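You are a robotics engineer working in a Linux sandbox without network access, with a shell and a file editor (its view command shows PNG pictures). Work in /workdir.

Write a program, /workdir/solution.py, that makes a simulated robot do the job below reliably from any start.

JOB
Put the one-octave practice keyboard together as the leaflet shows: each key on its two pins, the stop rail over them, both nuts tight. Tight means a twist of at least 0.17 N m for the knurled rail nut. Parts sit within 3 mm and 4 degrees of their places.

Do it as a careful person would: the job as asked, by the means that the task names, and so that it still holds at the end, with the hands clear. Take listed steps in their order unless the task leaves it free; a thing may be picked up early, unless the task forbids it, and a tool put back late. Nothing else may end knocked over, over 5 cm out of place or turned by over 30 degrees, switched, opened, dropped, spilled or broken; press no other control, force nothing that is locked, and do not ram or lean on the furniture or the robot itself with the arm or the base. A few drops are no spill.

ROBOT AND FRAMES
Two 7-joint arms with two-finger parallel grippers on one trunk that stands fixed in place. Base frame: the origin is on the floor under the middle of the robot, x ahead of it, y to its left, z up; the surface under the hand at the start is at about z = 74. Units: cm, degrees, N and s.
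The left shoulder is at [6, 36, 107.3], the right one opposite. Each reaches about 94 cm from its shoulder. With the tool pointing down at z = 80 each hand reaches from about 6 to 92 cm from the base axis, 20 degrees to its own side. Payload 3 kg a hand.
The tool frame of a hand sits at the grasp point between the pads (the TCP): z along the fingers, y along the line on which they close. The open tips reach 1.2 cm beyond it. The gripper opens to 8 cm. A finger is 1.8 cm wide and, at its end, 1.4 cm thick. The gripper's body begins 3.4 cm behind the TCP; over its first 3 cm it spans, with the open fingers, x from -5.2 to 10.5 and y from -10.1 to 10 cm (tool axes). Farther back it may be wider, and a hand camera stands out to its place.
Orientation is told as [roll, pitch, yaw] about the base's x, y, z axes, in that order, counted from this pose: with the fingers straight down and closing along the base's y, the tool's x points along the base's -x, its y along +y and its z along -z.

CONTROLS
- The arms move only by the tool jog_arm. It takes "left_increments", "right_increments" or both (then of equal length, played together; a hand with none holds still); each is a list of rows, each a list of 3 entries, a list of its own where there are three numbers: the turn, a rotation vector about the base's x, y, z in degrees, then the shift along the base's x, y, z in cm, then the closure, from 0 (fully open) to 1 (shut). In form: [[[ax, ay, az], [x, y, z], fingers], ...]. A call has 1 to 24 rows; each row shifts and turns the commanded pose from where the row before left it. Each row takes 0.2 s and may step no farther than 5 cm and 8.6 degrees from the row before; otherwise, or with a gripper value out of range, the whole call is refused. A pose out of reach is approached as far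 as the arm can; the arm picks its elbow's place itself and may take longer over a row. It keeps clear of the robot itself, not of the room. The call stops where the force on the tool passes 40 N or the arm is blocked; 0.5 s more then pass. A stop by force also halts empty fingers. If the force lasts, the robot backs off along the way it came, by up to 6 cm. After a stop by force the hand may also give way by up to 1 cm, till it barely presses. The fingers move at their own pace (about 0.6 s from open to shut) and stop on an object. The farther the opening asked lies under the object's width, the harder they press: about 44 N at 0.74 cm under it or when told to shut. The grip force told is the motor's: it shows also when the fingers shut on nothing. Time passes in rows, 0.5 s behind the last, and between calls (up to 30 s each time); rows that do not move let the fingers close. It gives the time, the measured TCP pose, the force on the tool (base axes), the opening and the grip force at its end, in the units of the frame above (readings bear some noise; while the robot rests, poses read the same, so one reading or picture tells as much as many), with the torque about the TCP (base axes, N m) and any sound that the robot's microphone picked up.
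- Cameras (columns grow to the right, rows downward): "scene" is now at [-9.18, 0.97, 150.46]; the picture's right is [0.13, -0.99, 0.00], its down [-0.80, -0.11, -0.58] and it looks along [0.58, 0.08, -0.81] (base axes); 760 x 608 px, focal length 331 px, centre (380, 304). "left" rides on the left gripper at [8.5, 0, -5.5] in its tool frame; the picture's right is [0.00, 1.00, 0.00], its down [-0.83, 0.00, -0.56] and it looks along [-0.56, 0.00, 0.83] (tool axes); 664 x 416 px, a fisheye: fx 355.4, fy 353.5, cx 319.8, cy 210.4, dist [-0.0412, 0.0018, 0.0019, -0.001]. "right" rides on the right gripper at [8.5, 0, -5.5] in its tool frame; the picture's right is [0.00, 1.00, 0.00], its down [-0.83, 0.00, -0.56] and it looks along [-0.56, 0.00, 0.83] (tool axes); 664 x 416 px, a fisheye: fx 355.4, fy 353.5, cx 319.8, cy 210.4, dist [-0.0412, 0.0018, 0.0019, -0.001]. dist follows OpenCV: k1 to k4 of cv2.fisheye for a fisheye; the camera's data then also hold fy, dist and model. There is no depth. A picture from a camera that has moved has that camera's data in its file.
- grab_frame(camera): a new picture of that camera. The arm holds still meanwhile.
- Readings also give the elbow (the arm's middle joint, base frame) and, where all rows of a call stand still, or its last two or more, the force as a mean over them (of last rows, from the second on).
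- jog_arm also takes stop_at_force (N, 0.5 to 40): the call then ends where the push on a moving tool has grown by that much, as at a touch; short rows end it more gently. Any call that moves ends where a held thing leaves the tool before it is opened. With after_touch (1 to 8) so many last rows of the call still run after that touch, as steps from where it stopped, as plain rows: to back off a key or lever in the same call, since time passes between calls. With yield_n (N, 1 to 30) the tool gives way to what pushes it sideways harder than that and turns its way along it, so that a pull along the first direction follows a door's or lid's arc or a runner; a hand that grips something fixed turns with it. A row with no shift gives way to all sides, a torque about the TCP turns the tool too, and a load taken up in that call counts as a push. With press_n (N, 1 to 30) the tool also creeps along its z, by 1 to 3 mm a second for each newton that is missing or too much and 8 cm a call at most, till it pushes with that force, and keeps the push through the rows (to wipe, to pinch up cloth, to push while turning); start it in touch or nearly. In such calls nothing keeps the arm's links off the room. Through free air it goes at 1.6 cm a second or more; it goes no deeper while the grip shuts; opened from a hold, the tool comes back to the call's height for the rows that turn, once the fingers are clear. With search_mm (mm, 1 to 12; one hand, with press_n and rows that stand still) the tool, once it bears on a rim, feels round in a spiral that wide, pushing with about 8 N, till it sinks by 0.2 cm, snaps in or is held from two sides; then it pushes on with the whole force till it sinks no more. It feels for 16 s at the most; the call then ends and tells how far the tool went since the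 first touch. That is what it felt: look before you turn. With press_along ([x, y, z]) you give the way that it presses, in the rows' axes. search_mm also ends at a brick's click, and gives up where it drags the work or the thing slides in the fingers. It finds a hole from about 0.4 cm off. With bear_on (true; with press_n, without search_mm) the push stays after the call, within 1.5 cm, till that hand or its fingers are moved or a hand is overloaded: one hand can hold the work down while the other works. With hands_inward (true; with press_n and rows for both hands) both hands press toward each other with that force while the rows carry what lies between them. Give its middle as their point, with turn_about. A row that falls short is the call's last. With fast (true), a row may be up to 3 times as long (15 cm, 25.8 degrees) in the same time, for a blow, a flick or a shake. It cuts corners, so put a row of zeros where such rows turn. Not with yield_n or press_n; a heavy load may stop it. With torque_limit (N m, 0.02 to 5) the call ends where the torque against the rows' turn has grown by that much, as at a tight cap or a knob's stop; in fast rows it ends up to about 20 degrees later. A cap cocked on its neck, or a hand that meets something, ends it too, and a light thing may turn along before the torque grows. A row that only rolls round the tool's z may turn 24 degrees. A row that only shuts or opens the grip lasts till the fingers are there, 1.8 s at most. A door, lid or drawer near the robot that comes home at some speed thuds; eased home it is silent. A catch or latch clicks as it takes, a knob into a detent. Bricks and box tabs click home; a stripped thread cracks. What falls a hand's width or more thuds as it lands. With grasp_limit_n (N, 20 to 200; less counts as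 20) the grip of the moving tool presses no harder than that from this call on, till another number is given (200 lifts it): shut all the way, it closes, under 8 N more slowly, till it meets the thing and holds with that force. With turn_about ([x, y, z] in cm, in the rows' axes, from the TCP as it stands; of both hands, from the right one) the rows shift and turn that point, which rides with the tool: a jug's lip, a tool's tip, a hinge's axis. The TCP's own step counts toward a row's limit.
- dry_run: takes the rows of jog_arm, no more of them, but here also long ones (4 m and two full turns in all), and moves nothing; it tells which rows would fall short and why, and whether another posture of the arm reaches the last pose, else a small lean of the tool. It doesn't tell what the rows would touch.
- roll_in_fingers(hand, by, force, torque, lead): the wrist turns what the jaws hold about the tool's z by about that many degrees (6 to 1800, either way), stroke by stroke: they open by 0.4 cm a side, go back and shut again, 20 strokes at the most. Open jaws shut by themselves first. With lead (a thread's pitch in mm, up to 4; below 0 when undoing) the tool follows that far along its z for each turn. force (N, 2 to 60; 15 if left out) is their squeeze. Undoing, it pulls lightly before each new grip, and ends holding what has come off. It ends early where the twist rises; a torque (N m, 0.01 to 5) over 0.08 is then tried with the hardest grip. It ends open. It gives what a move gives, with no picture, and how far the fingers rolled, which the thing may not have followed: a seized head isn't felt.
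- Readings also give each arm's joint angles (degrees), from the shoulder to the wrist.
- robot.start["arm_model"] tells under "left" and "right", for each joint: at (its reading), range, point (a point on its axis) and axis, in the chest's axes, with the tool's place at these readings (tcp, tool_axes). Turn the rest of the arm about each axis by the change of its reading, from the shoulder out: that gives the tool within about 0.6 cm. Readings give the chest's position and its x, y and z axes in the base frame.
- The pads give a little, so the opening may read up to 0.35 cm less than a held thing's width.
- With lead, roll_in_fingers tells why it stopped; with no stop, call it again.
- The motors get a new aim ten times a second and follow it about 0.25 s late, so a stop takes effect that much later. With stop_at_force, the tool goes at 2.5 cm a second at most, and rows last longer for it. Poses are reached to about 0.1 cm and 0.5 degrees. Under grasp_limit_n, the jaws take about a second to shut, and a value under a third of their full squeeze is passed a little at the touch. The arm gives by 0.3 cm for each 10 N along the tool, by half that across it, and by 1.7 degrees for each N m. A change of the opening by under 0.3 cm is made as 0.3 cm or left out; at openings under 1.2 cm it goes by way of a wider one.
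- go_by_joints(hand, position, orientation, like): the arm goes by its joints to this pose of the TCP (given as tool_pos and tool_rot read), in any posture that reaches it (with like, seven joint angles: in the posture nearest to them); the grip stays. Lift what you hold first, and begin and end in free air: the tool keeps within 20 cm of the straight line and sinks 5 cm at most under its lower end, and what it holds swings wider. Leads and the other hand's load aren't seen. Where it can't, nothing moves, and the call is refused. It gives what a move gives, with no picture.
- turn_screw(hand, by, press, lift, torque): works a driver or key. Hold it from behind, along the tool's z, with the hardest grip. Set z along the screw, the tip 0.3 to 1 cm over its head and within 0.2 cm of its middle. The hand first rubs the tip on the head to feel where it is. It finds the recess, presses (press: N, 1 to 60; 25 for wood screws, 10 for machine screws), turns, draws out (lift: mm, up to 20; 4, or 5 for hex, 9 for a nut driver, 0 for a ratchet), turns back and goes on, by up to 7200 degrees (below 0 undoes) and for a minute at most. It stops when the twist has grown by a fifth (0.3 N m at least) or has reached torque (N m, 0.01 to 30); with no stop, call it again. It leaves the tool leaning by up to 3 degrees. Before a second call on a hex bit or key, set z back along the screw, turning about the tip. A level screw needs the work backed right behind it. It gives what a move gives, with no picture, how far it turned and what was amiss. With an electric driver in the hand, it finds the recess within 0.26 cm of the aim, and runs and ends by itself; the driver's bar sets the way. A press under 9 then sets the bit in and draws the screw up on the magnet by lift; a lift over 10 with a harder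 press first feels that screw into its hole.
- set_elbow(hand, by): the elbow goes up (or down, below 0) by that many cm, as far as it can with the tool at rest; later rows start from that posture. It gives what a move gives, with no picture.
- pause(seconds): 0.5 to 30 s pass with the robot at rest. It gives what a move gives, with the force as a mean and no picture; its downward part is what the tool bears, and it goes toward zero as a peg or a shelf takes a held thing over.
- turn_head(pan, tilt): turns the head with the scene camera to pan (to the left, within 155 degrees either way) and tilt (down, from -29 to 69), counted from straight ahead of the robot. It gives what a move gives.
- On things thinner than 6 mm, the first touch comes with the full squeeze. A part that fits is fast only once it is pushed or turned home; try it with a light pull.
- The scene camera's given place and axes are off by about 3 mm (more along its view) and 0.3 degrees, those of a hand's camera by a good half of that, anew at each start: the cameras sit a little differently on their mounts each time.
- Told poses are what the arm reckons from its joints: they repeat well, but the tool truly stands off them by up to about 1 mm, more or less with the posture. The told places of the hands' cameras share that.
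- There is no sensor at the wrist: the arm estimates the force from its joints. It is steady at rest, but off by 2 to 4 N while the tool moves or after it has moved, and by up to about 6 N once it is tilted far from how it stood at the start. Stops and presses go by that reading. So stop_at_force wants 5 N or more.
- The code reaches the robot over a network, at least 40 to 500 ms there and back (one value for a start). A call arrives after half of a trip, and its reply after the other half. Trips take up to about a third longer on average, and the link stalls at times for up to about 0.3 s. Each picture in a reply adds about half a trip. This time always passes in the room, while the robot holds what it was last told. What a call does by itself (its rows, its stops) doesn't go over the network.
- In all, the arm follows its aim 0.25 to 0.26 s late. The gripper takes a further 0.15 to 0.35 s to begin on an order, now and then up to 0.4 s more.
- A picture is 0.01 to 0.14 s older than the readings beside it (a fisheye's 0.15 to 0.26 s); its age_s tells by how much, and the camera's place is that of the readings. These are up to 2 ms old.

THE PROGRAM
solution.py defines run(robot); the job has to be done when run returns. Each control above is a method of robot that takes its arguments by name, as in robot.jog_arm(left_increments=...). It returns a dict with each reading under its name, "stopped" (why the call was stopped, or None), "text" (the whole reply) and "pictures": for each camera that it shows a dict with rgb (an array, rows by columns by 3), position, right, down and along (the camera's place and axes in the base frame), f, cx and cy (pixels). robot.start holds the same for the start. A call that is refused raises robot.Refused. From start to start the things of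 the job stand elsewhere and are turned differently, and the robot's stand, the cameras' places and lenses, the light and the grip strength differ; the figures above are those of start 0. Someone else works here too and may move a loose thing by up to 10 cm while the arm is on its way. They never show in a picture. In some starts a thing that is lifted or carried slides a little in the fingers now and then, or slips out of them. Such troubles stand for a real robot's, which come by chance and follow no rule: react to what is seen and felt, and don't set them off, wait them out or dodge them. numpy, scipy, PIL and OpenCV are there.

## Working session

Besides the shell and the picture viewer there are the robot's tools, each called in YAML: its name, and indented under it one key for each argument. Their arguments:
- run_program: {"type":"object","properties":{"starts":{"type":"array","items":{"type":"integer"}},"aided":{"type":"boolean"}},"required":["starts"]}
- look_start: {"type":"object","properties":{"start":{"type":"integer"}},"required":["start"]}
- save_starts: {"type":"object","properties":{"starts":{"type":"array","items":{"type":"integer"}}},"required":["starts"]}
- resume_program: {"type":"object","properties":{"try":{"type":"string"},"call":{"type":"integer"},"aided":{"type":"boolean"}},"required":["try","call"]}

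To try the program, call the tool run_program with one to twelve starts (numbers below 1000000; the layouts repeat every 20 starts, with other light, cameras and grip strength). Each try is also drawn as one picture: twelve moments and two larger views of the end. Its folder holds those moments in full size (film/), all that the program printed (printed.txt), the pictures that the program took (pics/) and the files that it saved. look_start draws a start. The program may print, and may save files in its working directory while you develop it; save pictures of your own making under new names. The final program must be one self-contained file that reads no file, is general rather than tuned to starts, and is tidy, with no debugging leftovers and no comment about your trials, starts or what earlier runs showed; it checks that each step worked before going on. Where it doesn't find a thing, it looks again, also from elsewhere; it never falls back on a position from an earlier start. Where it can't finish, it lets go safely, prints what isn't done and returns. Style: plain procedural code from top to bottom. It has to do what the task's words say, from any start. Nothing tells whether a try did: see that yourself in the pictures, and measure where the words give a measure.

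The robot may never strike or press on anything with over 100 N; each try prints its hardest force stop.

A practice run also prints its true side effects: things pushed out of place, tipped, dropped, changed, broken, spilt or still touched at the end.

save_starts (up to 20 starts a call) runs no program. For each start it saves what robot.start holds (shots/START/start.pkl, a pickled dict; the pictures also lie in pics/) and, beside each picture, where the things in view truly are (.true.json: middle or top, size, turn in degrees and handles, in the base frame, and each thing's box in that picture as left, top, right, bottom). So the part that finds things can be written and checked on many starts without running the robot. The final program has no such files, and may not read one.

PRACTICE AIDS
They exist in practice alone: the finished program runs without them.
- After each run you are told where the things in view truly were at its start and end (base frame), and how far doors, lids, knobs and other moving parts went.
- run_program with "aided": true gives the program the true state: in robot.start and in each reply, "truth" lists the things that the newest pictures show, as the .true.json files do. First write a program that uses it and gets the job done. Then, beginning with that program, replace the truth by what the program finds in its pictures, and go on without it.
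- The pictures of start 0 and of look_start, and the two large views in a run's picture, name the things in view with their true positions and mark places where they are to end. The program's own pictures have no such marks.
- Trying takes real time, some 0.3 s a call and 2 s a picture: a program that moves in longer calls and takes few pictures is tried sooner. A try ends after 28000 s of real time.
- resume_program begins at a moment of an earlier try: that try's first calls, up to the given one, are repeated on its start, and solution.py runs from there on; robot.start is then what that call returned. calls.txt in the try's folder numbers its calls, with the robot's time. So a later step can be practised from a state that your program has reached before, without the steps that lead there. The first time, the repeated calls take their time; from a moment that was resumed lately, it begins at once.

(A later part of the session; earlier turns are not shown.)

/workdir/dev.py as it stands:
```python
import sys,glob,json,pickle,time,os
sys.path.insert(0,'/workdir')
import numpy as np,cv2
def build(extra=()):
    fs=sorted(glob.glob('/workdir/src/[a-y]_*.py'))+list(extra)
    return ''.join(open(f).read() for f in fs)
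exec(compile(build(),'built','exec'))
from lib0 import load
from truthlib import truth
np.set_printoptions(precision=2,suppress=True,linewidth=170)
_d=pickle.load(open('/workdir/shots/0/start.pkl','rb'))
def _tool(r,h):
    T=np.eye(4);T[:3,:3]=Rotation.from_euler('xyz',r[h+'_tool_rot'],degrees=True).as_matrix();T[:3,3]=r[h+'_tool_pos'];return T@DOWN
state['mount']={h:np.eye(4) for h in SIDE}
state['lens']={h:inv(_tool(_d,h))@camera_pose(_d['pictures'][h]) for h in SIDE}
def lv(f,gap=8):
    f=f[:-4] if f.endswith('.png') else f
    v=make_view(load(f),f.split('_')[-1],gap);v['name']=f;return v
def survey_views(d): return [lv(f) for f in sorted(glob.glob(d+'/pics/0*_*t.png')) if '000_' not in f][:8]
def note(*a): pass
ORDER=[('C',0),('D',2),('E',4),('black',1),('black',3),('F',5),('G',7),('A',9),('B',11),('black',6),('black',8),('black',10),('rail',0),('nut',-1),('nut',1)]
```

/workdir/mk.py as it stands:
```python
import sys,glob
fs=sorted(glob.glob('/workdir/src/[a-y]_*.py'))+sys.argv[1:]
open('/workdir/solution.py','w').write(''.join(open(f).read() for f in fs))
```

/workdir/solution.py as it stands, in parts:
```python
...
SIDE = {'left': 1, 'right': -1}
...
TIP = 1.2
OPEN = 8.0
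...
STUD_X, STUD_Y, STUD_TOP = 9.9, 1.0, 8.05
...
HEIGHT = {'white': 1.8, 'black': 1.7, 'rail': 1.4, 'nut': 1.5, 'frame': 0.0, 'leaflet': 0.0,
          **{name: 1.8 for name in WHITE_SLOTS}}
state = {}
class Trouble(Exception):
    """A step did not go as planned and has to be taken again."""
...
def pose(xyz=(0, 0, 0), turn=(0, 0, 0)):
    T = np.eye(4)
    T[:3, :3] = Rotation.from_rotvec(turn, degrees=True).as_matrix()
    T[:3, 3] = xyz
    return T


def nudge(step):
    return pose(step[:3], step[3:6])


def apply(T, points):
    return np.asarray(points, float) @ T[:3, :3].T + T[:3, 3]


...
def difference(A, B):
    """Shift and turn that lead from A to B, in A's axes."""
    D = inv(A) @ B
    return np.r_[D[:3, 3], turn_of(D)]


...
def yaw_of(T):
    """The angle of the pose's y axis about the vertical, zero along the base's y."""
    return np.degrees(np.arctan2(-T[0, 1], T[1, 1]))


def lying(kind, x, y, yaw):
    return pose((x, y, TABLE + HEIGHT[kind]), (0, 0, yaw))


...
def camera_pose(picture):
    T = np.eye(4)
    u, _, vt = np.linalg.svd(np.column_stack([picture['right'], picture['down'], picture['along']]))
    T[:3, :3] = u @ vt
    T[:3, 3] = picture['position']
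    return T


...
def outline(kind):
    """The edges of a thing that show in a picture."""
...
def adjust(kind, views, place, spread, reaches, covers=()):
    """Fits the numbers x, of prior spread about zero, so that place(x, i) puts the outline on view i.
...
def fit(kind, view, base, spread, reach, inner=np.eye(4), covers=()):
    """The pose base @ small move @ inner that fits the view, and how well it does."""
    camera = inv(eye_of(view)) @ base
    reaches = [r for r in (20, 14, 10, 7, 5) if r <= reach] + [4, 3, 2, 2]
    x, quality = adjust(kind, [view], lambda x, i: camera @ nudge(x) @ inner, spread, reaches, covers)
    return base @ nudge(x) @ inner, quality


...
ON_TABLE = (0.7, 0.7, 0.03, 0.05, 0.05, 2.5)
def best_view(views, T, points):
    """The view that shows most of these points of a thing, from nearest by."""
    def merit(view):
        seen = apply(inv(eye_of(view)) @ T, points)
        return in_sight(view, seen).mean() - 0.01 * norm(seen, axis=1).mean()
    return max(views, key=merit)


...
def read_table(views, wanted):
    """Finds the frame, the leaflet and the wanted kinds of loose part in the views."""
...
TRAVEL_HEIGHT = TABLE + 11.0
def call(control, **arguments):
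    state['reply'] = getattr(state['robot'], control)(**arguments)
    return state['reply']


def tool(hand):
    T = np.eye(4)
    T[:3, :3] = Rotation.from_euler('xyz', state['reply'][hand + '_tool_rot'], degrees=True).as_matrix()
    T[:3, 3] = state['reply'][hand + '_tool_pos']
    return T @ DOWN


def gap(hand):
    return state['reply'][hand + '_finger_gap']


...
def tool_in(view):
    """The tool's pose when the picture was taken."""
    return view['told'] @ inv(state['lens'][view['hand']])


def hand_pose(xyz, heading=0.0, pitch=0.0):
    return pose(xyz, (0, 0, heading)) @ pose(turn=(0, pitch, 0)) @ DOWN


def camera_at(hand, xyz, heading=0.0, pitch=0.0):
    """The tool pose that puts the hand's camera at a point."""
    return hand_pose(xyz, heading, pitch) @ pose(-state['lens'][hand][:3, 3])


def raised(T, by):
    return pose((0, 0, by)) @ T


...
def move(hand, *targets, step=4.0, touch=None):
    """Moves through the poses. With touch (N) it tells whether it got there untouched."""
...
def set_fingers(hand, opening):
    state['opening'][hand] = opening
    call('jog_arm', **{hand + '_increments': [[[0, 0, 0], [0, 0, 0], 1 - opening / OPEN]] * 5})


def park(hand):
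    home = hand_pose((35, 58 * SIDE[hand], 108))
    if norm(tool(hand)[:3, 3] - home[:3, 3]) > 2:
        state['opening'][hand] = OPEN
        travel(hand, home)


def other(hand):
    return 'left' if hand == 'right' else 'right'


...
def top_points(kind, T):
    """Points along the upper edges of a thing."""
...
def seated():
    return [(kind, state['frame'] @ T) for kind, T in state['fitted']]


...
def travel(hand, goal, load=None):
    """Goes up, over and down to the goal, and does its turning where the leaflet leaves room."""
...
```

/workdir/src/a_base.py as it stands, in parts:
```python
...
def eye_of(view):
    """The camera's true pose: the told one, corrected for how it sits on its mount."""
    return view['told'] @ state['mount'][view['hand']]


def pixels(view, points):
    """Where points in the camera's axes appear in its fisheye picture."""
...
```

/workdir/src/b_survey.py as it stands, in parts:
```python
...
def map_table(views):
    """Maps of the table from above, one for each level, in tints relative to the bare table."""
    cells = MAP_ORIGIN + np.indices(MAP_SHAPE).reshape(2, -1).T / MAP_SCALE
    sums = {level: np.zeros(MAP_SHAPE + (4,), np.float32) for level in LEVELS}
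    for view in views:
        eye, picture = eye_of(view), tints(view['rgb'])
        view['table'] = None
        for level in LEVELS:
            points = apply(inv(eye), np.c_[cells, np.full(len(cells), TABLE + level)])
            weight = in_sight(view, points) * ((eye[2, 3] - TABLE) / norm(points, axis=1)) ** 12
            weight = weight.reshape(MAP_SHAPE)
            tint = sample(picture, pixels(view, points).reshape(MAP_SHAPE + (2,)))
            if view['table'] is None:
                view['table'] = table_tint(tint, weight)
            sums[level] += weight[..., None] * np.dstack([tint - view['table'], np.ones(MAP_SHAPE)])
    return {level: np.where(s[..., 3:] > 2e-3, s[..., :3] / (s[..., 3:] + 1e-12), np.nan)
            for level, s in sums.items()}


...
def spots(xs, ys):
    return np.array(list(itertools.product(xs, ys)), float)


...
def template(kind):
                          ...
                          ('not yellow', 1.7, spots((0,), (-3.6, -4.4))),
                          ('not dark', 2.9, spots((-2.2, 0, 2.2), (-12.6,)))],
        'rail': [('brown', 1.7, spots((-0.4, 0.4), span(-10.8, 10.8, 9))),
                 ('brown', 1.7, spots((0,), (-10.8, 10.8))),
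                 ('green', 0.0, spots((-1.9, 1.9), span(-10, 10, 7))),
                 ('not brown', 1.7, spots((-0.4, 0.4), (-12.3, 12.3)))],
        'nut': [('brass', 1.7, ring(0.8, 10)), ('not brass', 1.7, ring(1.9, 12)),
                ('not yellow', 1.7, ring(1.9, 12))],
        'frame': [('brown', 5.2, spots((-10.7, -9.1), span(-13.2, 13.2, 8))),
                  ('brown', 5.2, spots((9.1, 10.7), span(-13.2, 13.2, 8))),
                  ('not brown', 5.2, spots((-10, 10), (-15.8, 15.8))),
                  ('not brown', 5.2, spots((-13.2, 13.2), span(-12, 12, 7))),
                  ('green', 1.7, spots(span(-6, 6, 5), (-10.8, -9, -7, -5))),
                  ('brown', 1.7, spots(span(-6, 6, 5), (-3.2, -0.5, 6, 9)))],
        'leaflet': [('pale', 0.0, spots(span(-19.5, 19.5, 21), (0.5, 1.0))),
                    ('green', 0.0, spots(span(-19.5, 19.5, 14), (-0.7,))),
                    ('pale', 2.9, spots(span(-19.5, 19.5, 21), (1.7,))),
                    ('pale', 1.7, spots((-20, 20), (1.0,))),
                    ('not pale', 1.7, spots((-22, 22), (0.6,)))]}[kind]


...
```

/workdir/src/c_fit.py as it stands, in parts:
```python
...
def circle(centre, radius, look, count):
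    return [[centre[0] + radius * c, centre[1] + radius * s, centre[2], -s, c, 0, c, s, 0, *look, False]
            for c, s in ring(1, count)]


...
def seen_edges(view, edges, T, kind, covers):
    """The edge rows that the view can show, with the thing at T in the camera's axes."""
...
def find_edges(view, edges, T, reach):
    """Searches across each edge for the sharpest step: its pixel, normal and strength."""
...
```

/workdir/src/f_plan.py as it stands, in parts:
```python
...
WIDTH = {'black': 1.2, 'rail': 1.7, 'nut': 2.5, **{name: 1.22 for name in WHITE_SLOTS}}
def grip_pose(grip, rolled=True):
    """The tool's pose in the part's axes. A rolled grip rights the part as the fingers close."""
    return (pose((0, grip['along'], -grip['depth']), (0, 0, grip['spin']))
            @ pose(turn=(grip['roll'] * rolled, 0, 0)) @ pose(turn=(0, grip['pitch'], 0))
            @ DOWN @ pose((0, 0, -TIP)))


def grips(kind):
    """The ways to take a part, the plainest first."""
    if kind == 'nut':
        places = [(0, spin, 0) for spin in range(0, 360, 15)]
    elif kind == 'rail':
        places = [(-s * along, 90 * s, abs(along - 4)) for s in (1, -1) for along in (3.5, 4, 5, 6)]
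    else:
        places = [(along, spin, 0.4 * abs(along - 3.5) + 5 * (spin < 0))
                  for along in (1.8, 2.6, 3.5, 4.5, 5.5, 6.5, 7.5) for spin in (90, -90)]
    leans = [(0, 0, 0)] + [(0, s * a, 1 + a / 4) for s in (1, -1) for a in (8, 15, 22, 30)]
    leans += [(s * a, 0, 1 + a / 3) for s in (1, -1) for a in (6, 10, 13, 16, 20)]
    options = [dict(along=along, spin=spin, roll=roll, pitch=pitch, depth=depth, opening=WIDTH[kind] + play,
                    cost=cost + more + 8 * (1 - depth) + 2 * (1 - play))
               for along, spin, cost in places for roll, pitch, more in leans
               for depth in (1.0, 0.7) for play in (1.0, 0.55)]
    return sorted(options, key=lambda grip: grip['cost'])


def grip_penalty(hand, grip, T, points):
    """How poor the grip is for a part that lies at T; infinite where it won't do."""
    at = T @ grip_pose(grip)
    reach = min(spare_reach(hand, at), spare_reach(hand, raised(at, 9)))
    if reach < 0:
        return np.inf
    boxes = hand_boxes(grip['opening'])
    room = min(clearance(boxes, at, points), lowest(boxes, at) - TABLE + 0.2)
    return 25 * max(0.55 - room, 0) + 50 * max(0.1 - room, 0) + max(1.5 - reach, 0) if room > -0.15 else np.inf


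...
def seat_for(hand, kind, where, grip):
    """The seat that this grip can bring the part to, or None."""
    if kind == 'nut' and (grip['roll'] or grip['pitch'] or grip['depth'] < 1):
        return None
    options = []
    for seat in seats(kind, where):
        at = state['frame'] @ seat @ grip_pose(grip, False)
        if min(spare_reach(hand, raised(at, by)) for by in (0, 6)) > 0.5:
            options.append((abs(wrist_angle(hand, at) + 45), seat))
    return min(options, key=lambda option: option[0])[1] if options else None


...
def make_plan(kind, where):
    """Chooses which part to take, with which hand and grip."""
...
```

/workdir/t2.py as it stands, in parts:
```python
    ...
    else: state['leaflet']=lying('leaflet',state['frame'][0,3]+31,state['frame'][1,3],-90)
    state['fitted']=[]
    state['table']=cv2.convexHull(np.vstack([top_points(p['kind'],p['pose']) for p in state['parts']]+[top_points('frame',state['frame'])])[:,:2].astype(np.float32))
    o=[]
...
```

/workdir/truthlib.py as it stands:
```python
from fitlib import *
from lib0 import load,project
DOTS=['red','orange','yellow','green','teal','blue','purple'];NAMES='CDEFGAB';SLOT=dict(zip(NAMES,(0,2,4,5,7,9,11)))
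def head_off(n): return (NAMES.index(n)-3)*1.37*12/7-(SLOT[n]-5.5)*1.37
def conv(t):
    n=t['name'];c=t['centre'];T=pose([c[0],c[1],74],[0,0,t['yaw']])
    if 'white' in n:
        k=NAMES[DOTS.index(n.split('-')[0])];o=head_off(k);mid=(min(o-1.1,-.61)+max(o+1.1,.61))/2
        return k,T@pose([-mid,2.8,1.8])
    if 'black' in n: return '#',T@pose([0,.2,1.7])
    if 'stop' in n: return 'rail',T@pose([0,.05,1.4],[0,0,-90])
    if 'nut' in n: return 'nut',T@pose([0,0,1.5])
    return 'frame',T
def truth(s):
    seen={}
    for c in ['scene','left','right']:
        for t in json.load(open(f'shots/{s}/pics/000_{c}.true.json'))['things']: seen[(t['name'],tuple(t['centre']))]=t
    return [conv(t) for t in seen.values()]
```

View /workdir/tmp/m.png

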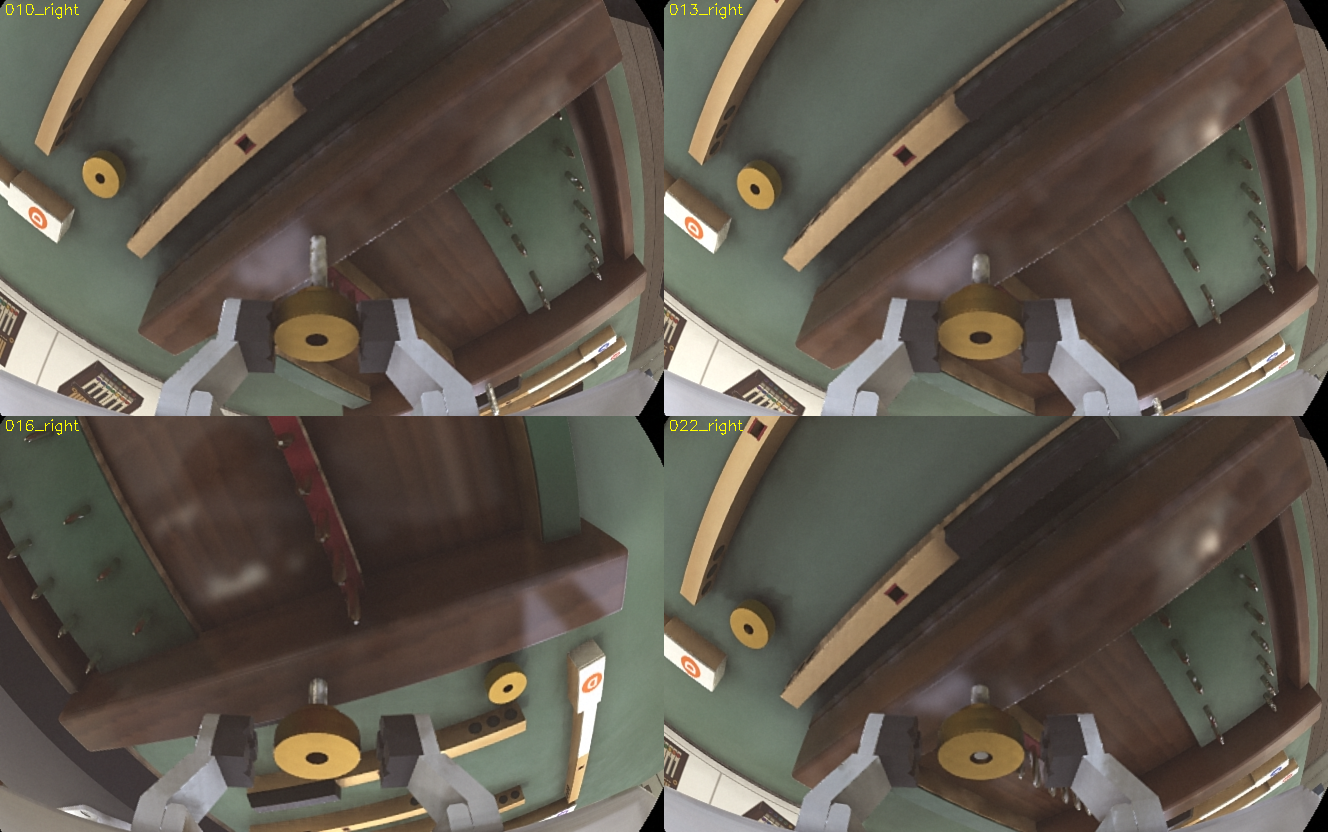

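```bash
cd /workdir && python - <<'EOF'
s=open('src/b_survey.py').read()
s=s.replace("""        'frame': [('brown', 5.2, spots((-10.7, -9.1), span(-13.2, 13.2, 8))),
                  ('brown', 5.2, spots((9.1, 10.7), span(-13.2, 13.2, 8))),
                  ('not brown', 5.2, spots((-10, 10), (-15.8, 15.8))),
                  ('not brown', 5.2, spots((-13.2, 13.2), span(-12, 12, 7))),
                  ('green', 1.7, spots(span(-6, 6, 5), (-10.8, -9, -7, -5))),
                  ('brown', 1.7, spots(span(-6, 6, 5), (-3.2, -0.5, 6, 9)))],
""","""        'frame': [('brown', 5.2, spots((-10.7, -9.1), span(-13.2, 13.2, 8))),
                  ('brown', 5.2, spots((9.1, 10.7), span(-13.2, 13.2, 8))),
                  ('not brown', 5.2, spots((-10, 10), (-15.8, 15.8))),
                  ('not brown', 5.2, spots((-13.2, 13.2), span(-12, 12, 7)))] + inside,
""").replace("""    return {
        'white': lever""","""    if state['fitted']:
        inside = [('white', 5.2, spots((-7.5,), (-11, -8, -5, -2))), ('yellow', 5.2, spots((-7.5,), (5, 8, 11)))]
    else:
        inside = [('green', 1.7, spots(span(-6, 6, 5), (-10.8, -9, -7, -5))),
                  ('brown', 1.7, spots(span(-6, 6, 5), (-3.2, -0.5, 6, 9)))]
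    return {
        'white': lever""")
open('src/b_survey.py','w').write(s)
s=open('src/f_plan.py').read()
s=s.replace("25 * max(0.55 - room, 0)","25 * max(0.45 - room, 0)").replace("for depth in (1.0, 0.7)","for depth in (0.95, 0.75)").replace("grip['depth'] < 1)","grip['depth'] < 0.9)").replace("8 * (1 - depth)","8 * (0.95 - depth)")
open('src/f_plan.py','w').write(s)
s=open('dev.py').read()
s+="state['fitted']=[]\n"
open('dev.py','w').write(s)
EOF
cat > src/g_steps.py <<'EOF'

# ---------------------------------------------------------------- looking the table over

SURVEY_ROUNDS = (
    (((46, 20, 117), 30), ((48, 44, 117), 28), ((62, 46, 117), 16), ((60, 19, 117), 14)),
    (((40, 8, 114), 34), ((40, 34, 112), 34), ((54, 56, 112), 24), ((66, 34, 114), 22), ((58, 4, 116), 22)),
)


def survey(wanted):
    """Finds the frame, the leaflet and the loose parts; looks from elsewhere while any is missing."""
    views = []
    for places in SURVEY_ROUNDS:
        for hand in SIDE:
            park(other(hand))
            state['opening'][hand] = OPEN
            for (x, y, z), pitch in places:
                travel(hand, camera_at(hand, (x, y * SIDE[hand], z), 0, pitch))
                views.append(look(hand))
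        found = read_table(views, wanted)
        note('survey', [part['kind'] for part in found['parts']], 'frame' in found, 'leaflet' in found)
        state.update(found)
        if len(found['parts']) == len(wanted) and 'frame' in found and 'leaflet' in state:
            break
    if 'frame' not in found or 'leaflet' not in state:
        raise Trouble('the frame or the leaflet is not to be seen')
    find_frame(best_view(views, state['frame'], outline('frame')[::9, :3]))
    if 'table' not in state:
        things = [top_points(part['kind'], part['pose']) for part in state['parts']]
        points = np.vstack(things + [top_points('frame', state['frame'])])
        state['table'] = cv2.convexHull(points[:, :2].astype(np.float32))


def find_frame(view, covers=()):
    """Follows the frame in a picture; the pose it gives also holds the arm's own small errors."""
    for spread, reach in (((0.15, 0.15, 0.05, 0.06, 0.06, 0.4), 5), ((1, 1, 0.05, 0.06, 0.06, 3), 20)):
        T, quality = fit('frame', view, state['frame'], spread, reach, covers=seated() + list(covers))
        note('  frame q%.2f' % quality, difference(state['frame'], T))
        if quality > 0.5:
            state['frame'] = lying('frame', *T[:2, 3], yaw_of(T))
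            return T
    raise Trouble('the frame is not where it was')


def calibrate(hand):
    """Works out how the hand's camera sits on its mount, from views of the frame in several turns."""
    park(other(hand))
    state['opening'][hand] = OPEN
    centre = state['frame'][:3, 3].copy()
    outward = centre[:2] - (6, 36 * SIDE[hand])
    centre[:2] -= outward * max(0, 1 - 72 / norm(outward))
    poses = [camera_at(hand, centre + (-4, 0, 32), 0, 30)]
    poses += [hand_pose(centre + (0, 0, 15), -turn * SIDE[hand]) for turn in (0, 60, 120, 180)]
    views = []
    for T in poses:
        travel(hand, T)
        views.append(look(hand))
    frame = state['frame']

    def place(x, i):
        return inv(views[i]['told'] @ nudge(x[3:9]) @ nudge(x[9 + 6 * i:])) @ frame @ pose((*x[:2], 0), (0, 0, x[2]))

    spread = [0.5, 0.5, 1.5] + [0.2, 0.2, 0.3, 0.2, 0.2, 0.2] + [0.04, 0.04, 0.04, 0.05, 0.05, 0.05] * len(views)
    x, quality = adjust('frame', views, place, spread, (14, 10, 7, 5, 4, 3, 2, 2), seated())
    note('mount', hand, x[:9], quality)
    if quality < 0.5:
        raise Trouble('the frame is not where it was')
    state['mount'][hand] = nudge(x[3:9])
    state['frame'] = frame @ pose((*x[:2], 0), (0, 0, x[2]))
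    state['calibrated'].add(hand)


# ---------------------------------------------------------------- picking up

def look_closely(hand, part, grip):
    """Brings the part's pose up to date from just above it."""
    upright = grip_pose(dict(grip, roll=0))
    state['opening'][hand] = OPEN
    travel(hand, raised(part['pose'] @ upright, 9))
    view = look(hand)
    T, quality = fit(part['kind'], view, part['pose'], ON_TABLE, 14)
    note('  close q%.2f' % quality, difference(part['pose'], T))
    if quality < 0.55:
        raise Trouble(f"the {part['kind']} is not where it was")
    part['pose'] = lying(part['kind'], *T[:2, 3], yaw_of(part['pose'] if part['kind'] == 'nut' else T))


def pick(hand, part, grip):
    """Takes the part and lifts it; gives the load: its kind and its pose in the tool's axes."""
    at = part['pose'] @ grip_pose(grip)
    state['opening'][hand] = grip['opening']
    before = at @ pose((0, 0, -2.2))
    travel(hand, at @ pose((0, 0, -6)))
    if not (move(hand, before, step=0.5, touch=10) and move(hand, at, step=0.45, touch=8)):
        move(hand, at @ pose((0, 0, -6)))
        raise Trouble(f"the fingers met something on the way to the {part['kind']}")
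    note('  at', difference(at, tool(hand)))
    load = {'kind': part['kind'], 'held': inv(tool(hand)) @ at @ inv(grip_pose(grip, False)), 'grip': grip}
    load['held'] = pose((0, -load['held'][1, 3], 0)) @ load['held']
    set_fingers(hand, 0)
    note('  gap', gap(hand))
    if abs(gap(hand) - WIDTH[part['kind']]) > 0.3:
        set_fingers(hand, max(gap(hand) + 0.6, grip['opening']))
        move(hand, at @ pose((0, 0, -6)))
        raise Trouble(f"the fingers missed the {part['kind']}")
    state['parts'] = [loose for loose in state['parts'] if loose is not part]
    state['load'] = load
    move(hand, raised(tool(hand), 2), step=1)
    lifted = part['pose'] @ grip_pose(grip, False)
    move(hand, raised(tool(hand), 4), raised(lifted, TRAVEL_HEIGHT - lifted[2, 3]), step=3)
    measure_load(look(hand), load)
    return load


def measure_load(view, load):
    """Brings the load's pose in the fingers up to date, as it may have slid."""
    if view['gap'] < WIDTH[load['kind']] - 0.4:
        raise Trouble(f"the {load['kind']} slipped out")
    spread = (0.4, 0.1, 0.15, 0.5, 0.5, 0.5) if load['kind'] == 'nut' else (0.4, 0.1, 0.15, 0.5, 2, 0.5)
    for shift in (0, 0.7, -0.7, 1.5, -1.5, 2.5, -2.5):
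        T, quality = fit(load['kind'], view, tool_in(view), spread, 14 if shift else 7,
                         pose((shift, 0, 0)) @ load['held'])
        held = inv(tool_in(view)) @ T
        note('  held q%.2f' % quality, difference(np.eye(4), held @ inv(load['held'])))
        if quality > 0.55:
            load['held'] = held
            return T
    raise Trouble(f"the {load['kind']} is not to be made out in the fingers")


def let_go(hand, load):
    set_fingers(hand, gap(hand) + 0.6)
    state['load'] = None
    move(hand, tool(hand) @ pose((0, 0, -4)), step=2)


def put_down(hand, load, rest):
    """Lays the load on the table."""
    travel(hand, raised(rest @ inv(load['held']), 9), load)
    measure_load(look(hand), load)
    at = rest @ inv(load['held'])
    move(hand, raised(at, 1.5), step=2)
    move(hand, raised(at, -0.1), step=0.3, touch=6)
    let_go(hand, load)
    state['parts'].append({'kind': load['kind'], 'pose': rest})


# ---------------------------------------------------------------- setting a part in its place

def marks(kind):
    """The points of a part that have to meet pins or studs."""
    if kind == 'nut':
        return np.array([(0, 0, -1.5)])
    if kind == 'rail':
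        return np.array([(0, -STUD_X, -1.4), (0, STUD_X, -1.4)])
    return np.array([(0, 0, -HEIGHT[kind]), (0, -8.8 if kind == 'black' else -13.3, -HEIGHT[kind])])


def release_pose(load, seat):
    """The part's pose in the frame's axes when the fingers have to let go, short of its neighbours.

    A key goes in nose down, so that it is on both its pins by then.
    """
    kind = load['kind']
    if kind == 'nut':
        return raised(seat, 0.55)
    tips = apply(inv(load['held']), [(x, y, TIP) for x in (-0.9, 0.9) for y in (-2.3, 2.3)])
    if kind == 'rail':
        return raised(seat, max(0.0, 6.35 - apply(seat, tips)[:, 2].min()))
    tilt = 0.0
    for _ in range(8):
        T = seat @ pose((0, 0, -1.3), (tilt, 0, 0)) @ pose((0, 0, 1.3))
        T = raised(T, 5.35 - apply(T, tips)[:, 2].min())
        tilt = np.clip(tilt + 3 * (apply(T, marks(kind))[1, 2] - 3.45), 0, 6)
    return T


def misfit(kind, T, goal):
    """For each mark of a part at T, how far it is from where it is at the goal: across, along, up."""
    return (apply(T, marks(kind)) - apply(goal, marks(kind))) @ goal[:3, :3]


def line_up(hand, load, goal):
    """Corrects the arm until the load's marks stand over the goal's."""
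    for attempt in range(8):
        error = misfit(load['kind'], tool(hand) @ load['held'], goal)
        note('   line', error.ravel())
        if (np.abs(error) < np.array((0.035, 0.05, 0.12)) * (1 + 0.1 * attempt)).all():
            return
        move(hand, goal @ inv(load['held']))


def sight(hand, load):
    """The load's and the frame's pose from one picture."""
    view = look(hand)
    T = measure_load(view, load)
    return T, find_frame(view, [(load['kind'], T)])


def lower_into_place(hand, load, seat):
    """Lowers the load onto its pins or studs, and goes up and tries again where it comes out wrong."""
    kind = load['kind']
    over, short = {'nut': (2.2, 1.3), 'rail': (4.0, 2.7)}.get(kind, (5.4, 2.15))
    travel(hand, state['frame'] @ raised(release_pose(load, seat), over) @ inv(load['held']), load)
    for _ in range(4):
        for height in (over, short):
            _, frame = sight(hand, load)
            goal = frame @ release_pose(load, seat)
            if height == over:
                move(hand, raised(goal, over) @ inv(load['held']), raised(goal, short) @ inv(load['held']), step=1.5)
        line_up(hand, load, raised(goal, short))
        drop = (tool(hand) - goal @ inv(load['held']))[2, 3]
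        free = move(hand, raised(tool(hand), -drop), step=0.25, touch=6)
        T, frame = sight(hand, load)
        error = misfit(kind, inv(frame) @ T, inv(frame) @ goal)
        note('  in', free, error.ravel(), state['reply'][hand + '_wrist_force'])
        if (np.abs(error) < (0.2, 0.3, 0.45 if kind == 'nut' else 0.3)).all():
            return
        move(hand, raised(tool(hand), over - (T - goal)[2, 3]), step=1.5)
    raise Trouble(f'the {kind} does not go into its place')


def seat_error(view, kind, seat):
    """How far the part is off its seat at its marks, or None where the view does not show it there."""
    frame = find_frame(view, [(kind, state['frame'] @ seat)])
    T, quality = fit(kind, view, frame @ seat, (0.15, 0.2, 0.3, 1.0, 0.3, 0.6), 10)
    error = misfit(kind, T, frame @ seat)
    note('  seat q%.2f' % quality, error.ravel())
    return error if quality > 0.45 else None


def check_seat(hand, load, seat):
    """Looks along the part from above its end."""
    kind, grip = load['kind'], load['grip']
    end = {'black': 1.5, 'rail': 3.5, 'nut': -6}.get(kind, 8) if grip['spin'] > 0 else -3
    state['opening'][hand] = OPEN
    move(hand, raised(tool(hand), 3))
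    travel(hand, raised(state['frame'] @ seat @ grip_pose(dict(grip, along=-end, roll=0)), 8))
    error = seat_error(look(hand), kind, seat)
    if error is None or np.abs(error).max() > 0.28:
        note('NOT SEATED', kind)


def tighten(hand, load, seat):
    """Runs the nut down its stud until it takes the twist."""
    for _ in range(8):
        reply = call('roll_in_fingers', hand=hand, by=1080, force=15, torque=0.3, lead=1.0)
        note('  roll', reply['stopped'], reply['fingers rolled'], reply['strokes'], reply[hand + '_joint angles'][6],
             apply(inv(state['frame'] @ seat), tool(hand)[:3, 3]), reply[hand + '_tool_rot'], reply['text'][reply['text'].find('head pan'):][:400])
        state['opening'][hand] = gap(hand)
        state['load'] = None
        view = look(hand)
        frame = find_frame(view)
        T, quality = fit('nut', view, frame @ raised(seat, 0.3), (0.03, 0.03, 0.4, 0.1, 0.1, 0.1), 14)
        note('  nut q%.2f' % quality, difference(frame @ seat, T))
        if reply['stopped']:
            break
        move(hand, hand_pose(T[:3, 3] + (0, 0, TIP - 0.95), yaw_of(tool(hand))))
    move(hand, raised(tool(hand), 4))


def install(kind, where):
    """One step of the leaflet."""
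    while True:
        plan = make_plan(kind, where)
        hand, part, grip = plan['hand'], plan['part'], plan['grip']
        note(kind, where, hand, {k: round(v, 2) for k, v in grip.items() if v}, plan['rest'] is not None, state['reply']['time'])
        if hand not in state['calibrated']:
            calibrate(hand)
        park(other(hand))
        look_closely(hand, part, grip)
        load = pick(hand, part, grip)
        if plan['rest'] is None:
            break
        put_down(hand, load, plan['rest'])
    seat = seat_for(hand, kind, where, grip)
    lower_into_place(hand, load, seat)
    if kind == 'nut':
        tighten(hand, load, seat)
    else:
        let_go(hand, load)
        check_seat(hand, load, seat)
    state['fitted'].append((kind, seat))


# ---------------------------------------------------------------- the job

STEPS = [('C', 0), ('D', 2), ('E', 4), ('black', 1), ('black', 3), ('F', 5), ('G', 7), ('A', 9), ('B', 11),
         ('black', 6), ('black', 8), ('black', 10), ('rail', 0), ('nut', -1), ('nut', 1)]


def run(robot):
    state.clear()
    state.update(robot=robot, reply=robot.start, fitted=[], parts=[], load=None, calibrated=set(),
                 opening={hand: OPEN for hand in SIDE}, mount={hand: np.eye(4) for hand in SIDE})
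    state['lens'] = {hand: inv(tool(hand)) @ camera_pose(robot.start['pictures'][hand]) for hand in SIDE}
    survey([kind for kind, _ in STEPS])
    for kind, where in STEPS:
        install(kind, where)
    for hand in SIDE:
        park(hand)

EOF
cat > tmp/dbg.py <<'EOF'
np.set_printoptions(precision=2,suppress=True,linewidth=200)
import os as _os
_log=open('log.txt','w')
def note(*a): print(*a,file=_log,flush=True)
_look=look
_n=[0]
def look(hand):
    v=_look(hand);_n[0]+=1;note('  [pic %d]'%_n[0]);return v
EOF
python mk.py tmp/dbg.py && python -c "import ast;ast.parse(open('solution.py').read())"
```

```text
(no output)
```

run_program:
  starts: [12]

```text
start 12: the program crashed; ended at 78 s after 43 calls; force stops 0; side effects: keys c is still touched; picture: runs/009_start12/film.png
truly, at the start (base frame, cm): keyboard frame middle [55.1, 2.8, 78.0], turned -85.0 degrees; yellow-dotted white key middle [54.6, 19.1, 74.9], turned -87.0 degrees; black key middle [58.4, 23.5, 75.4], turned -92.0 degrees; blue-dotted white key middle [52.5, 29.1, 74.9], turned -85.0 degrees; red-dotted white key middle [54.9, 35.3, 74.9], turned -88.0 degrees; black key middle [55.6, 39.8, 75.4], turned -88.0 degrees; green-dotted white key middle [52.8, 50.6, 74.9], turned -123.0 degrees; black key middle [58.3, -13.7, 75.4], turned -94.0 degrees; purple-dotted white key middle [54.5, -17.7, 74.9], turned -90.0 degrees; black key middle [55.3, -23.6, 75.4], turned -79.0 degrees; orange-dotted white key middle [52.1, -32.9, 74.9], turned -95.0 degrees; black key middle [76.9, -30.6, 75.4], turned -134.0 degrees; teal-dotted white key middle [53.6, -50.4, 74.9], turned -51.0 degrees; key stop rail middle [77.3, 28.6, 74.7], turned 105.0 degrees; knurled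 rail nut middle [83.4, -1.1, 74.7], turned 175.0 degrees; knurled rail nut middle [73.7, -15.8, 74.7], turned -139.0 degrees
truly, at the end (base frame, cm): keyboard frame middle [55.1, 2.8, 78.0], turned -85.0 degrees; yellow-dotted white key middle [54.6, 19.1, 74.9], turned -87.0 degrees; black key middle [58.4, 23.5, 75.4], turned -92.0 degrees; blue-dotted white key middle [52.5, 29.1, 74.9], turned -85.0 degrees; red-dotted white key middle [54.8, 9.9, 81.2], turned -85.0 degrees; black key middle [55.6, 39.8, 75.4], turned -88.0 degrees; green-dotted white key middle [52.8, 50.6, 74.9], turned -123.0 degrees; black key middle [58.3, -13.7, 75.4], turned -94.0 degrees; purple-dotted white key middle [54.5, -17.7, 74.9], turned -90.0 degrees; black key middle [55.3, -23.6, 75.4], turned -79.0 degrees; orange-dotted white key middle [52.1, -32.9, 74.9], turned -95.0 degrees; black key middle [76.9, -30.6, 75.4], turned -134.0 degrees; teal-dotted white key middle [53.6, -50.4, 74.9], turned -51.0 degrees; key stop rail middle [77.3, 28.6, 74.7], turned 105.0 degrees; knurled rail nut middle [83.4, -1.1, 74.7], turned 175.0 degrees; knurled rail nut middle [73.7, -15.8, 74.7], turned -139.0 degrees
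Traceback (most recent call last):
  File "solution.py", line 1147, in run
    install(kind, where)
    ~~~~~~~^^^^^^^^^^^^^
  File "solution.py", line 1125, in install
    lower_into_place(hand, load, seat)
    ~~~~~~~~~~~~~~~~^^^^^^^^^^^^^^^^^^
  File "solution.py", line 1055, in lower_into_place
    _, frame = sight(hand, load)
               ~~~~~^^^^^^^^^^^^
  File "solution.py", line 1045, in sight
    return T, find_frame(view, [(load['kind'], T)])
              ~~~~~~~~~~^^^^^^^^^^^^^^^^^^^^^^^^^^^
  File "solution.py", line 890, in find_frame
    raise Trouble('the frame is not where it was')
<run_path>.Trouble: the frame is not where it was
```

```bash
cd /workdir; ls runs/009_start12 runs/009_start12/pics | grep -v json | tr '\n' ' '; cat runs/009_start12/log.txt; wc -l solution.py
```

```text
runs/009_start12: calls.txt film film.png log.txt pics printed.txt solution.py  runs/009_start12/pics: 000_left.png 000_right.png 000_scene.png 003_left.png 006_left.png 008_left.png 011_left.png 015_right.png 017_right.png 020_right.png 022_right.png 026_left.png 029_left.png 031_left.png 034_left.png 036_left.png 040_left.png 049_left.png 051_left.png 054_left.png   [pic 1]
  [pic 2]
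  [pic 3]
  [pic 4]
  [pic 5]
  [pic 6]
  [pic 7]
  [pic 8]
survey ['G', 'A', 'F', 'B', 'E', 'C', 'D', 'black', 'black', 'black', 'black', 'black', 'rail', 'nut', 'nut'] True True
  frame q0.94 [-0.19  0.31 -0.04 -0.01  0.    0.81]
C 0 left {'along': 3.5, 'spin': 90, 'depth': 0.95, 'opening': 2.22} False 28.1
  [pic 9]
  [pic 10]
  [pic 11]
  [pic 12]
  [pic 13]
mount left [ 0.06  0.1   0.18  0.01 -0.01 -0.05 -0.03 -0.11 -0.05] 0.8663663663663663
  [pic 14]
  close q0.88 [ 0.08  0.07  0.   -0.   -0.    0.01]
  at [ 0.05 -0.01  0.05  0.    0.2  -0.14]
  gap 1.16
  [pic 15]
  held q0.71 [ 0.03  0.06 -0.01 -0.    0.38 -0.05]
  [pic 16]
  held q0.72 [-0.    0.01  0.03  0.01  0.4  -0.07]
  frame q0.58 [-0.04  0.    0.01 -0.   -0.   -0.08]
  [pic 17]
  held q0.75 [ 0.   -0.    0.   -0.    0.08  0.02]
  frame q0.49 [ 0.02  0.03 -0.   -0.    0.    0.02]
  frame q0.48 [ 0.02  0.04 -0.   -0.    0.    0.03]
1158 solution.py
```

```bash
cd /workdir && cat >> tmp/dbg.py <<'EOF'
import pickle as _pk
_fits=open('fits.pkl','wb')
def look(hand):
    v=_look(hand);_n[0]+=1;v['n']=_n[0];note('  [pic %d]'%_n[0]);return v
_fit=fit
def fit(kind,view,base,spread,reach,inner=np.eye(4),covers=()):
    T,q=_fit(kind,view,base,spread,reach,inner,covers)
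    _pk.dump(dict(n=view['n'],kind=kind,T=T,q=q,covers=list(covers),gap=view['gap'],mount=dict(state['mount']),lens=state['lens'],base=base,spread=spread,reach=reach,inner=inner,fitted=list(state['fitted']),frame=state.get('frame')),_fits);_fits.flush()
    return T,q
EOF
cat >> dev.py <<'EOF'
def fits(run):
    out=[]
    with open(run+'/fits.pkl','rb') as f:
        while True:
            try: out.append(pickle.load(f))
            except EOFError: return out
def pics(run): return [None]+[f for f in sorted(glob.glob(run+'/pics/*_*t.png'),key=lambda f:int(os.path.basename(f).split('_')[0])) if '/000_' not in f]
def fview(run,f):
    state['mount']=f['mount'];state['lens']=f['lens'];return lv(pics(run)[f['n']],f['gap'])
def overlay(v,items,sc=2,gamma=.7):
    im=cv2.resize((255*(v['rgb'][...,::-1]/255)**gamma).astype(np.uint8),None,fx=sc,fy=sc,interpolation=cv2.INTER_CUBIC)
    for kind,Tw,covers in items:
        T=inv(eye_of(v))@Tw;e=seen_edges(v,outline(kind),T,kind,covers)
        if len(e)==0: continue
        f,n,c=find_edges(v,e,T,2);uv=pixels(v,apply(T,e[:,:3]));m=((uv-f)*n).sum(1)
        for p,mm,cc in zip(uv,m,c):
            cv2.circle(im,tuple(np.rint(((p+.5)*sc-.5)*16).astype(int)),20,(0,255,0) if cc>2 and abs(mm)<1.3 else (0,0,255) if cc>2 else (255,128,0),-1,cv2.LINE_AA,4)
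    return im
EOF
cat > ov.py <<'EOF'
from dev import *
# ov.py run scale n...
run='runs/'+sys.argv[1];sc=float(sys.argv[2]);F=fits(run);ims=[]
for n in map(int,sys.argv[3:]):
    fs=[f for f in F if f['n']==n]
    if fs:
        best={}
        for f in fs:
            k=f['kind'] if n>8 else id(f)
            if k not in best or f['q']>best[k]['q']:best[k]=f
        v=fview(run,fs[0]);im=overlay(v,[(f['kind'],f['T'],f['covers']) for f in best.values()],sc)
    else: im=overlay(lv(pics(run)[n]),[],sc)
    cv2.putText(im,str(n),(5,20),0,.7,(0,255,255),2);ims.append(im)
c=1 if sc>1.4 else 2 if sc>.8 else 3
while len(ims)%c: ims.append(0*ims[0])
cv2.imwrite('tmp/m.png',np.vstack([np.hstack(ims[i:i+c]) for i in range(0,len(ims),c)]))
EOF
sed -i 's/if quality > 0.5:/if quality > 0.3:/' src/g_steps.py; python mk.py tmp/dbg.py
```

```text
(no output)
```

run_program:
  starts: [12]

```text
start 12: the program crashed; ended at 79 s after 43 calls; force stops 0; side effects: keys c is still touched; picture: runs/010_start12/film.png
truly, at the start (base frame, cm): keyboard frame middle [55.1, 2.8, 78.0], turned -85.0 degrees; yellow-dotted white key middle [54.6, 19.1, 74.9], turned -87.0 degrees; black key middle [58.4, 23.5, 75.4], turned -92.0 degrees; blue-dotted white key middle [52.5, 29.1, 74.9], turned -85.0 degrees; red-dotted white key middle [54.9, 35.3, 74.9], turned -88.0 degrees; black key middle [55.6, 39.8, 75.4], turned -88.0 degrees; green-dotted white key middle [52.8, 50.6, 74.9], turned -123.0 degrees; black key middle [58.3, -13.7, 75.4], turned -94.0 degrees; purple-dotted white key middle [54.5, -17.7, 74.9], turned -90.0 degrees; black key middle [55.3, -23.6, 75.4], turned -79.0 degrees; orange-dotted white key middle [52.1, -32.9, 74.9],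 turned -95.0 degrees; black key middle [76.9, -30.6, 75.4], turned -134.0 degrees; teal-dotted white key middle [53.6, -50.4, 74.9], turned -51.0 degrees; key stop rail middle [77.3, 28.6, 74.7], turned 105.0 degrees; knurled rail nut middle [83.4, -1.1, 74.7], turned 175.0 degrees; knurled rail nut middle [73.7, -15.8, 74.7], turned -139.0 degrees
truly, at the end (base frame, cm): keyboard frame middle [55.1, 2.8, 78.0], turned -85.0 degrees; yellow-dotted white key middle [54.6, 19.1, 74.9], turned -87.0 degrees; black key middle [58.4, 23.5, 75.4], turned -92.0 degrees; blue-dotted white key middle [52.5, 29.1, 74.9], turned -85.0 degrees; red-dotted white key middle [54.9, 9.8, 81.2], turned -85.0 degrees; black key middle [55.6, 39.8, 75.4], turned -88.0 degrees; green-dotted white key middle [52.8, 50.6, 74.9], turned -123.0 degrees; black key middle [58.3, -13.7, 75.4], turned -94.0 degrees; purple-dotted white key middle [54.5, -17.7, 74.9], turned -90.0 degrees; black key middle [55.3, -23.6, 75.4], turned -79.0 degrees; orange-dotted white key middle [52.1, -32.9, 74.9], turned -95.0 degrees; black key middle [76.9, -30.6, 75.4], turned -134.0 degrees; teal-dotted white key middle [53.6, -50.4, 74.9], turned -51.0 degrees; key stop rail middle [77.3, 28.6, 74.7], turned 105.0 degrees; knurled rail nut middle [83.4, -1.1, 74.7], turned 175.0 degrees; knurled rail nut middle [73.7, -15.8, 74.7], turned -139.0 degrees
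Traceback (most recent call last):
  File "solution.py", line 1147, in run
    install(kind, where)
    ~~~~~~~^^^^^^^^^^^^^
  File "solution.py", line 1125, in install
    lower_into_place(hand, load, seat)
    ~~~~~~~~~~~~~~~~^^^^^^^^^^^^^^^^^^
  File "solution.py", line 1055, in lower_into_place
    _, frame = sight(hand, load)
               ~~~~~^^^^^^^^^^^^
  File "solution.py", line 1044, in sight
    T = measure_load(view, load)
  File "solution.py", line 976, in measure_load
    raise Trouble(f"the {load['kind']} is not to be made out in the fingers")
<run_path>.Trouble: the C is not to be made out in the fingers
```

```bash
cd /workdir && tail -16 runs/010_start12/log.txt; python ov.py 010_start12 1.0 14 15 16 17
```

```text
  close q0.83 [ 0.04  0.06  0.   -0.   -0.    0.02]
  at [-0.03 -0.06 -0.02 -0.1  -0.1  -0.11]
  gap 1.16
  [pic 15]
  held q0.71 [ 0.02  0.07  0.01 -0.    0.15  0.02]
  [pic 16]
  held q0.74 [-0.    0.    0.01  0.01  0.1  -0.06]
  frame q0.65 [-0.04 -0.04  0.03  0.01 -0.01 -0.13]
  [pic 17]
  held q0.47 [ 0.   -0.   -0.02  0.01 -0.1   0.01]
  held q0.00 [ 0.71 -0.   -0.03 -0.   -0.16  0.02]
  held q0.00 [-0.72 -0.   -0.03  0.   -0.23  0.02]
  held q0.00 [ 1.5   0.   -0.04 -0.   -0.24  0.  ]
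  held q0.00 [-1.5  -0.   -0.04 -0.   -0.31  0.01]
  held q0.29 [ 2.48  0.   -0.04  0.   -0.2   0.01]
  held q0.35 [-2.44 -0.   -0.04  0.   -0.3   0.  ]
```

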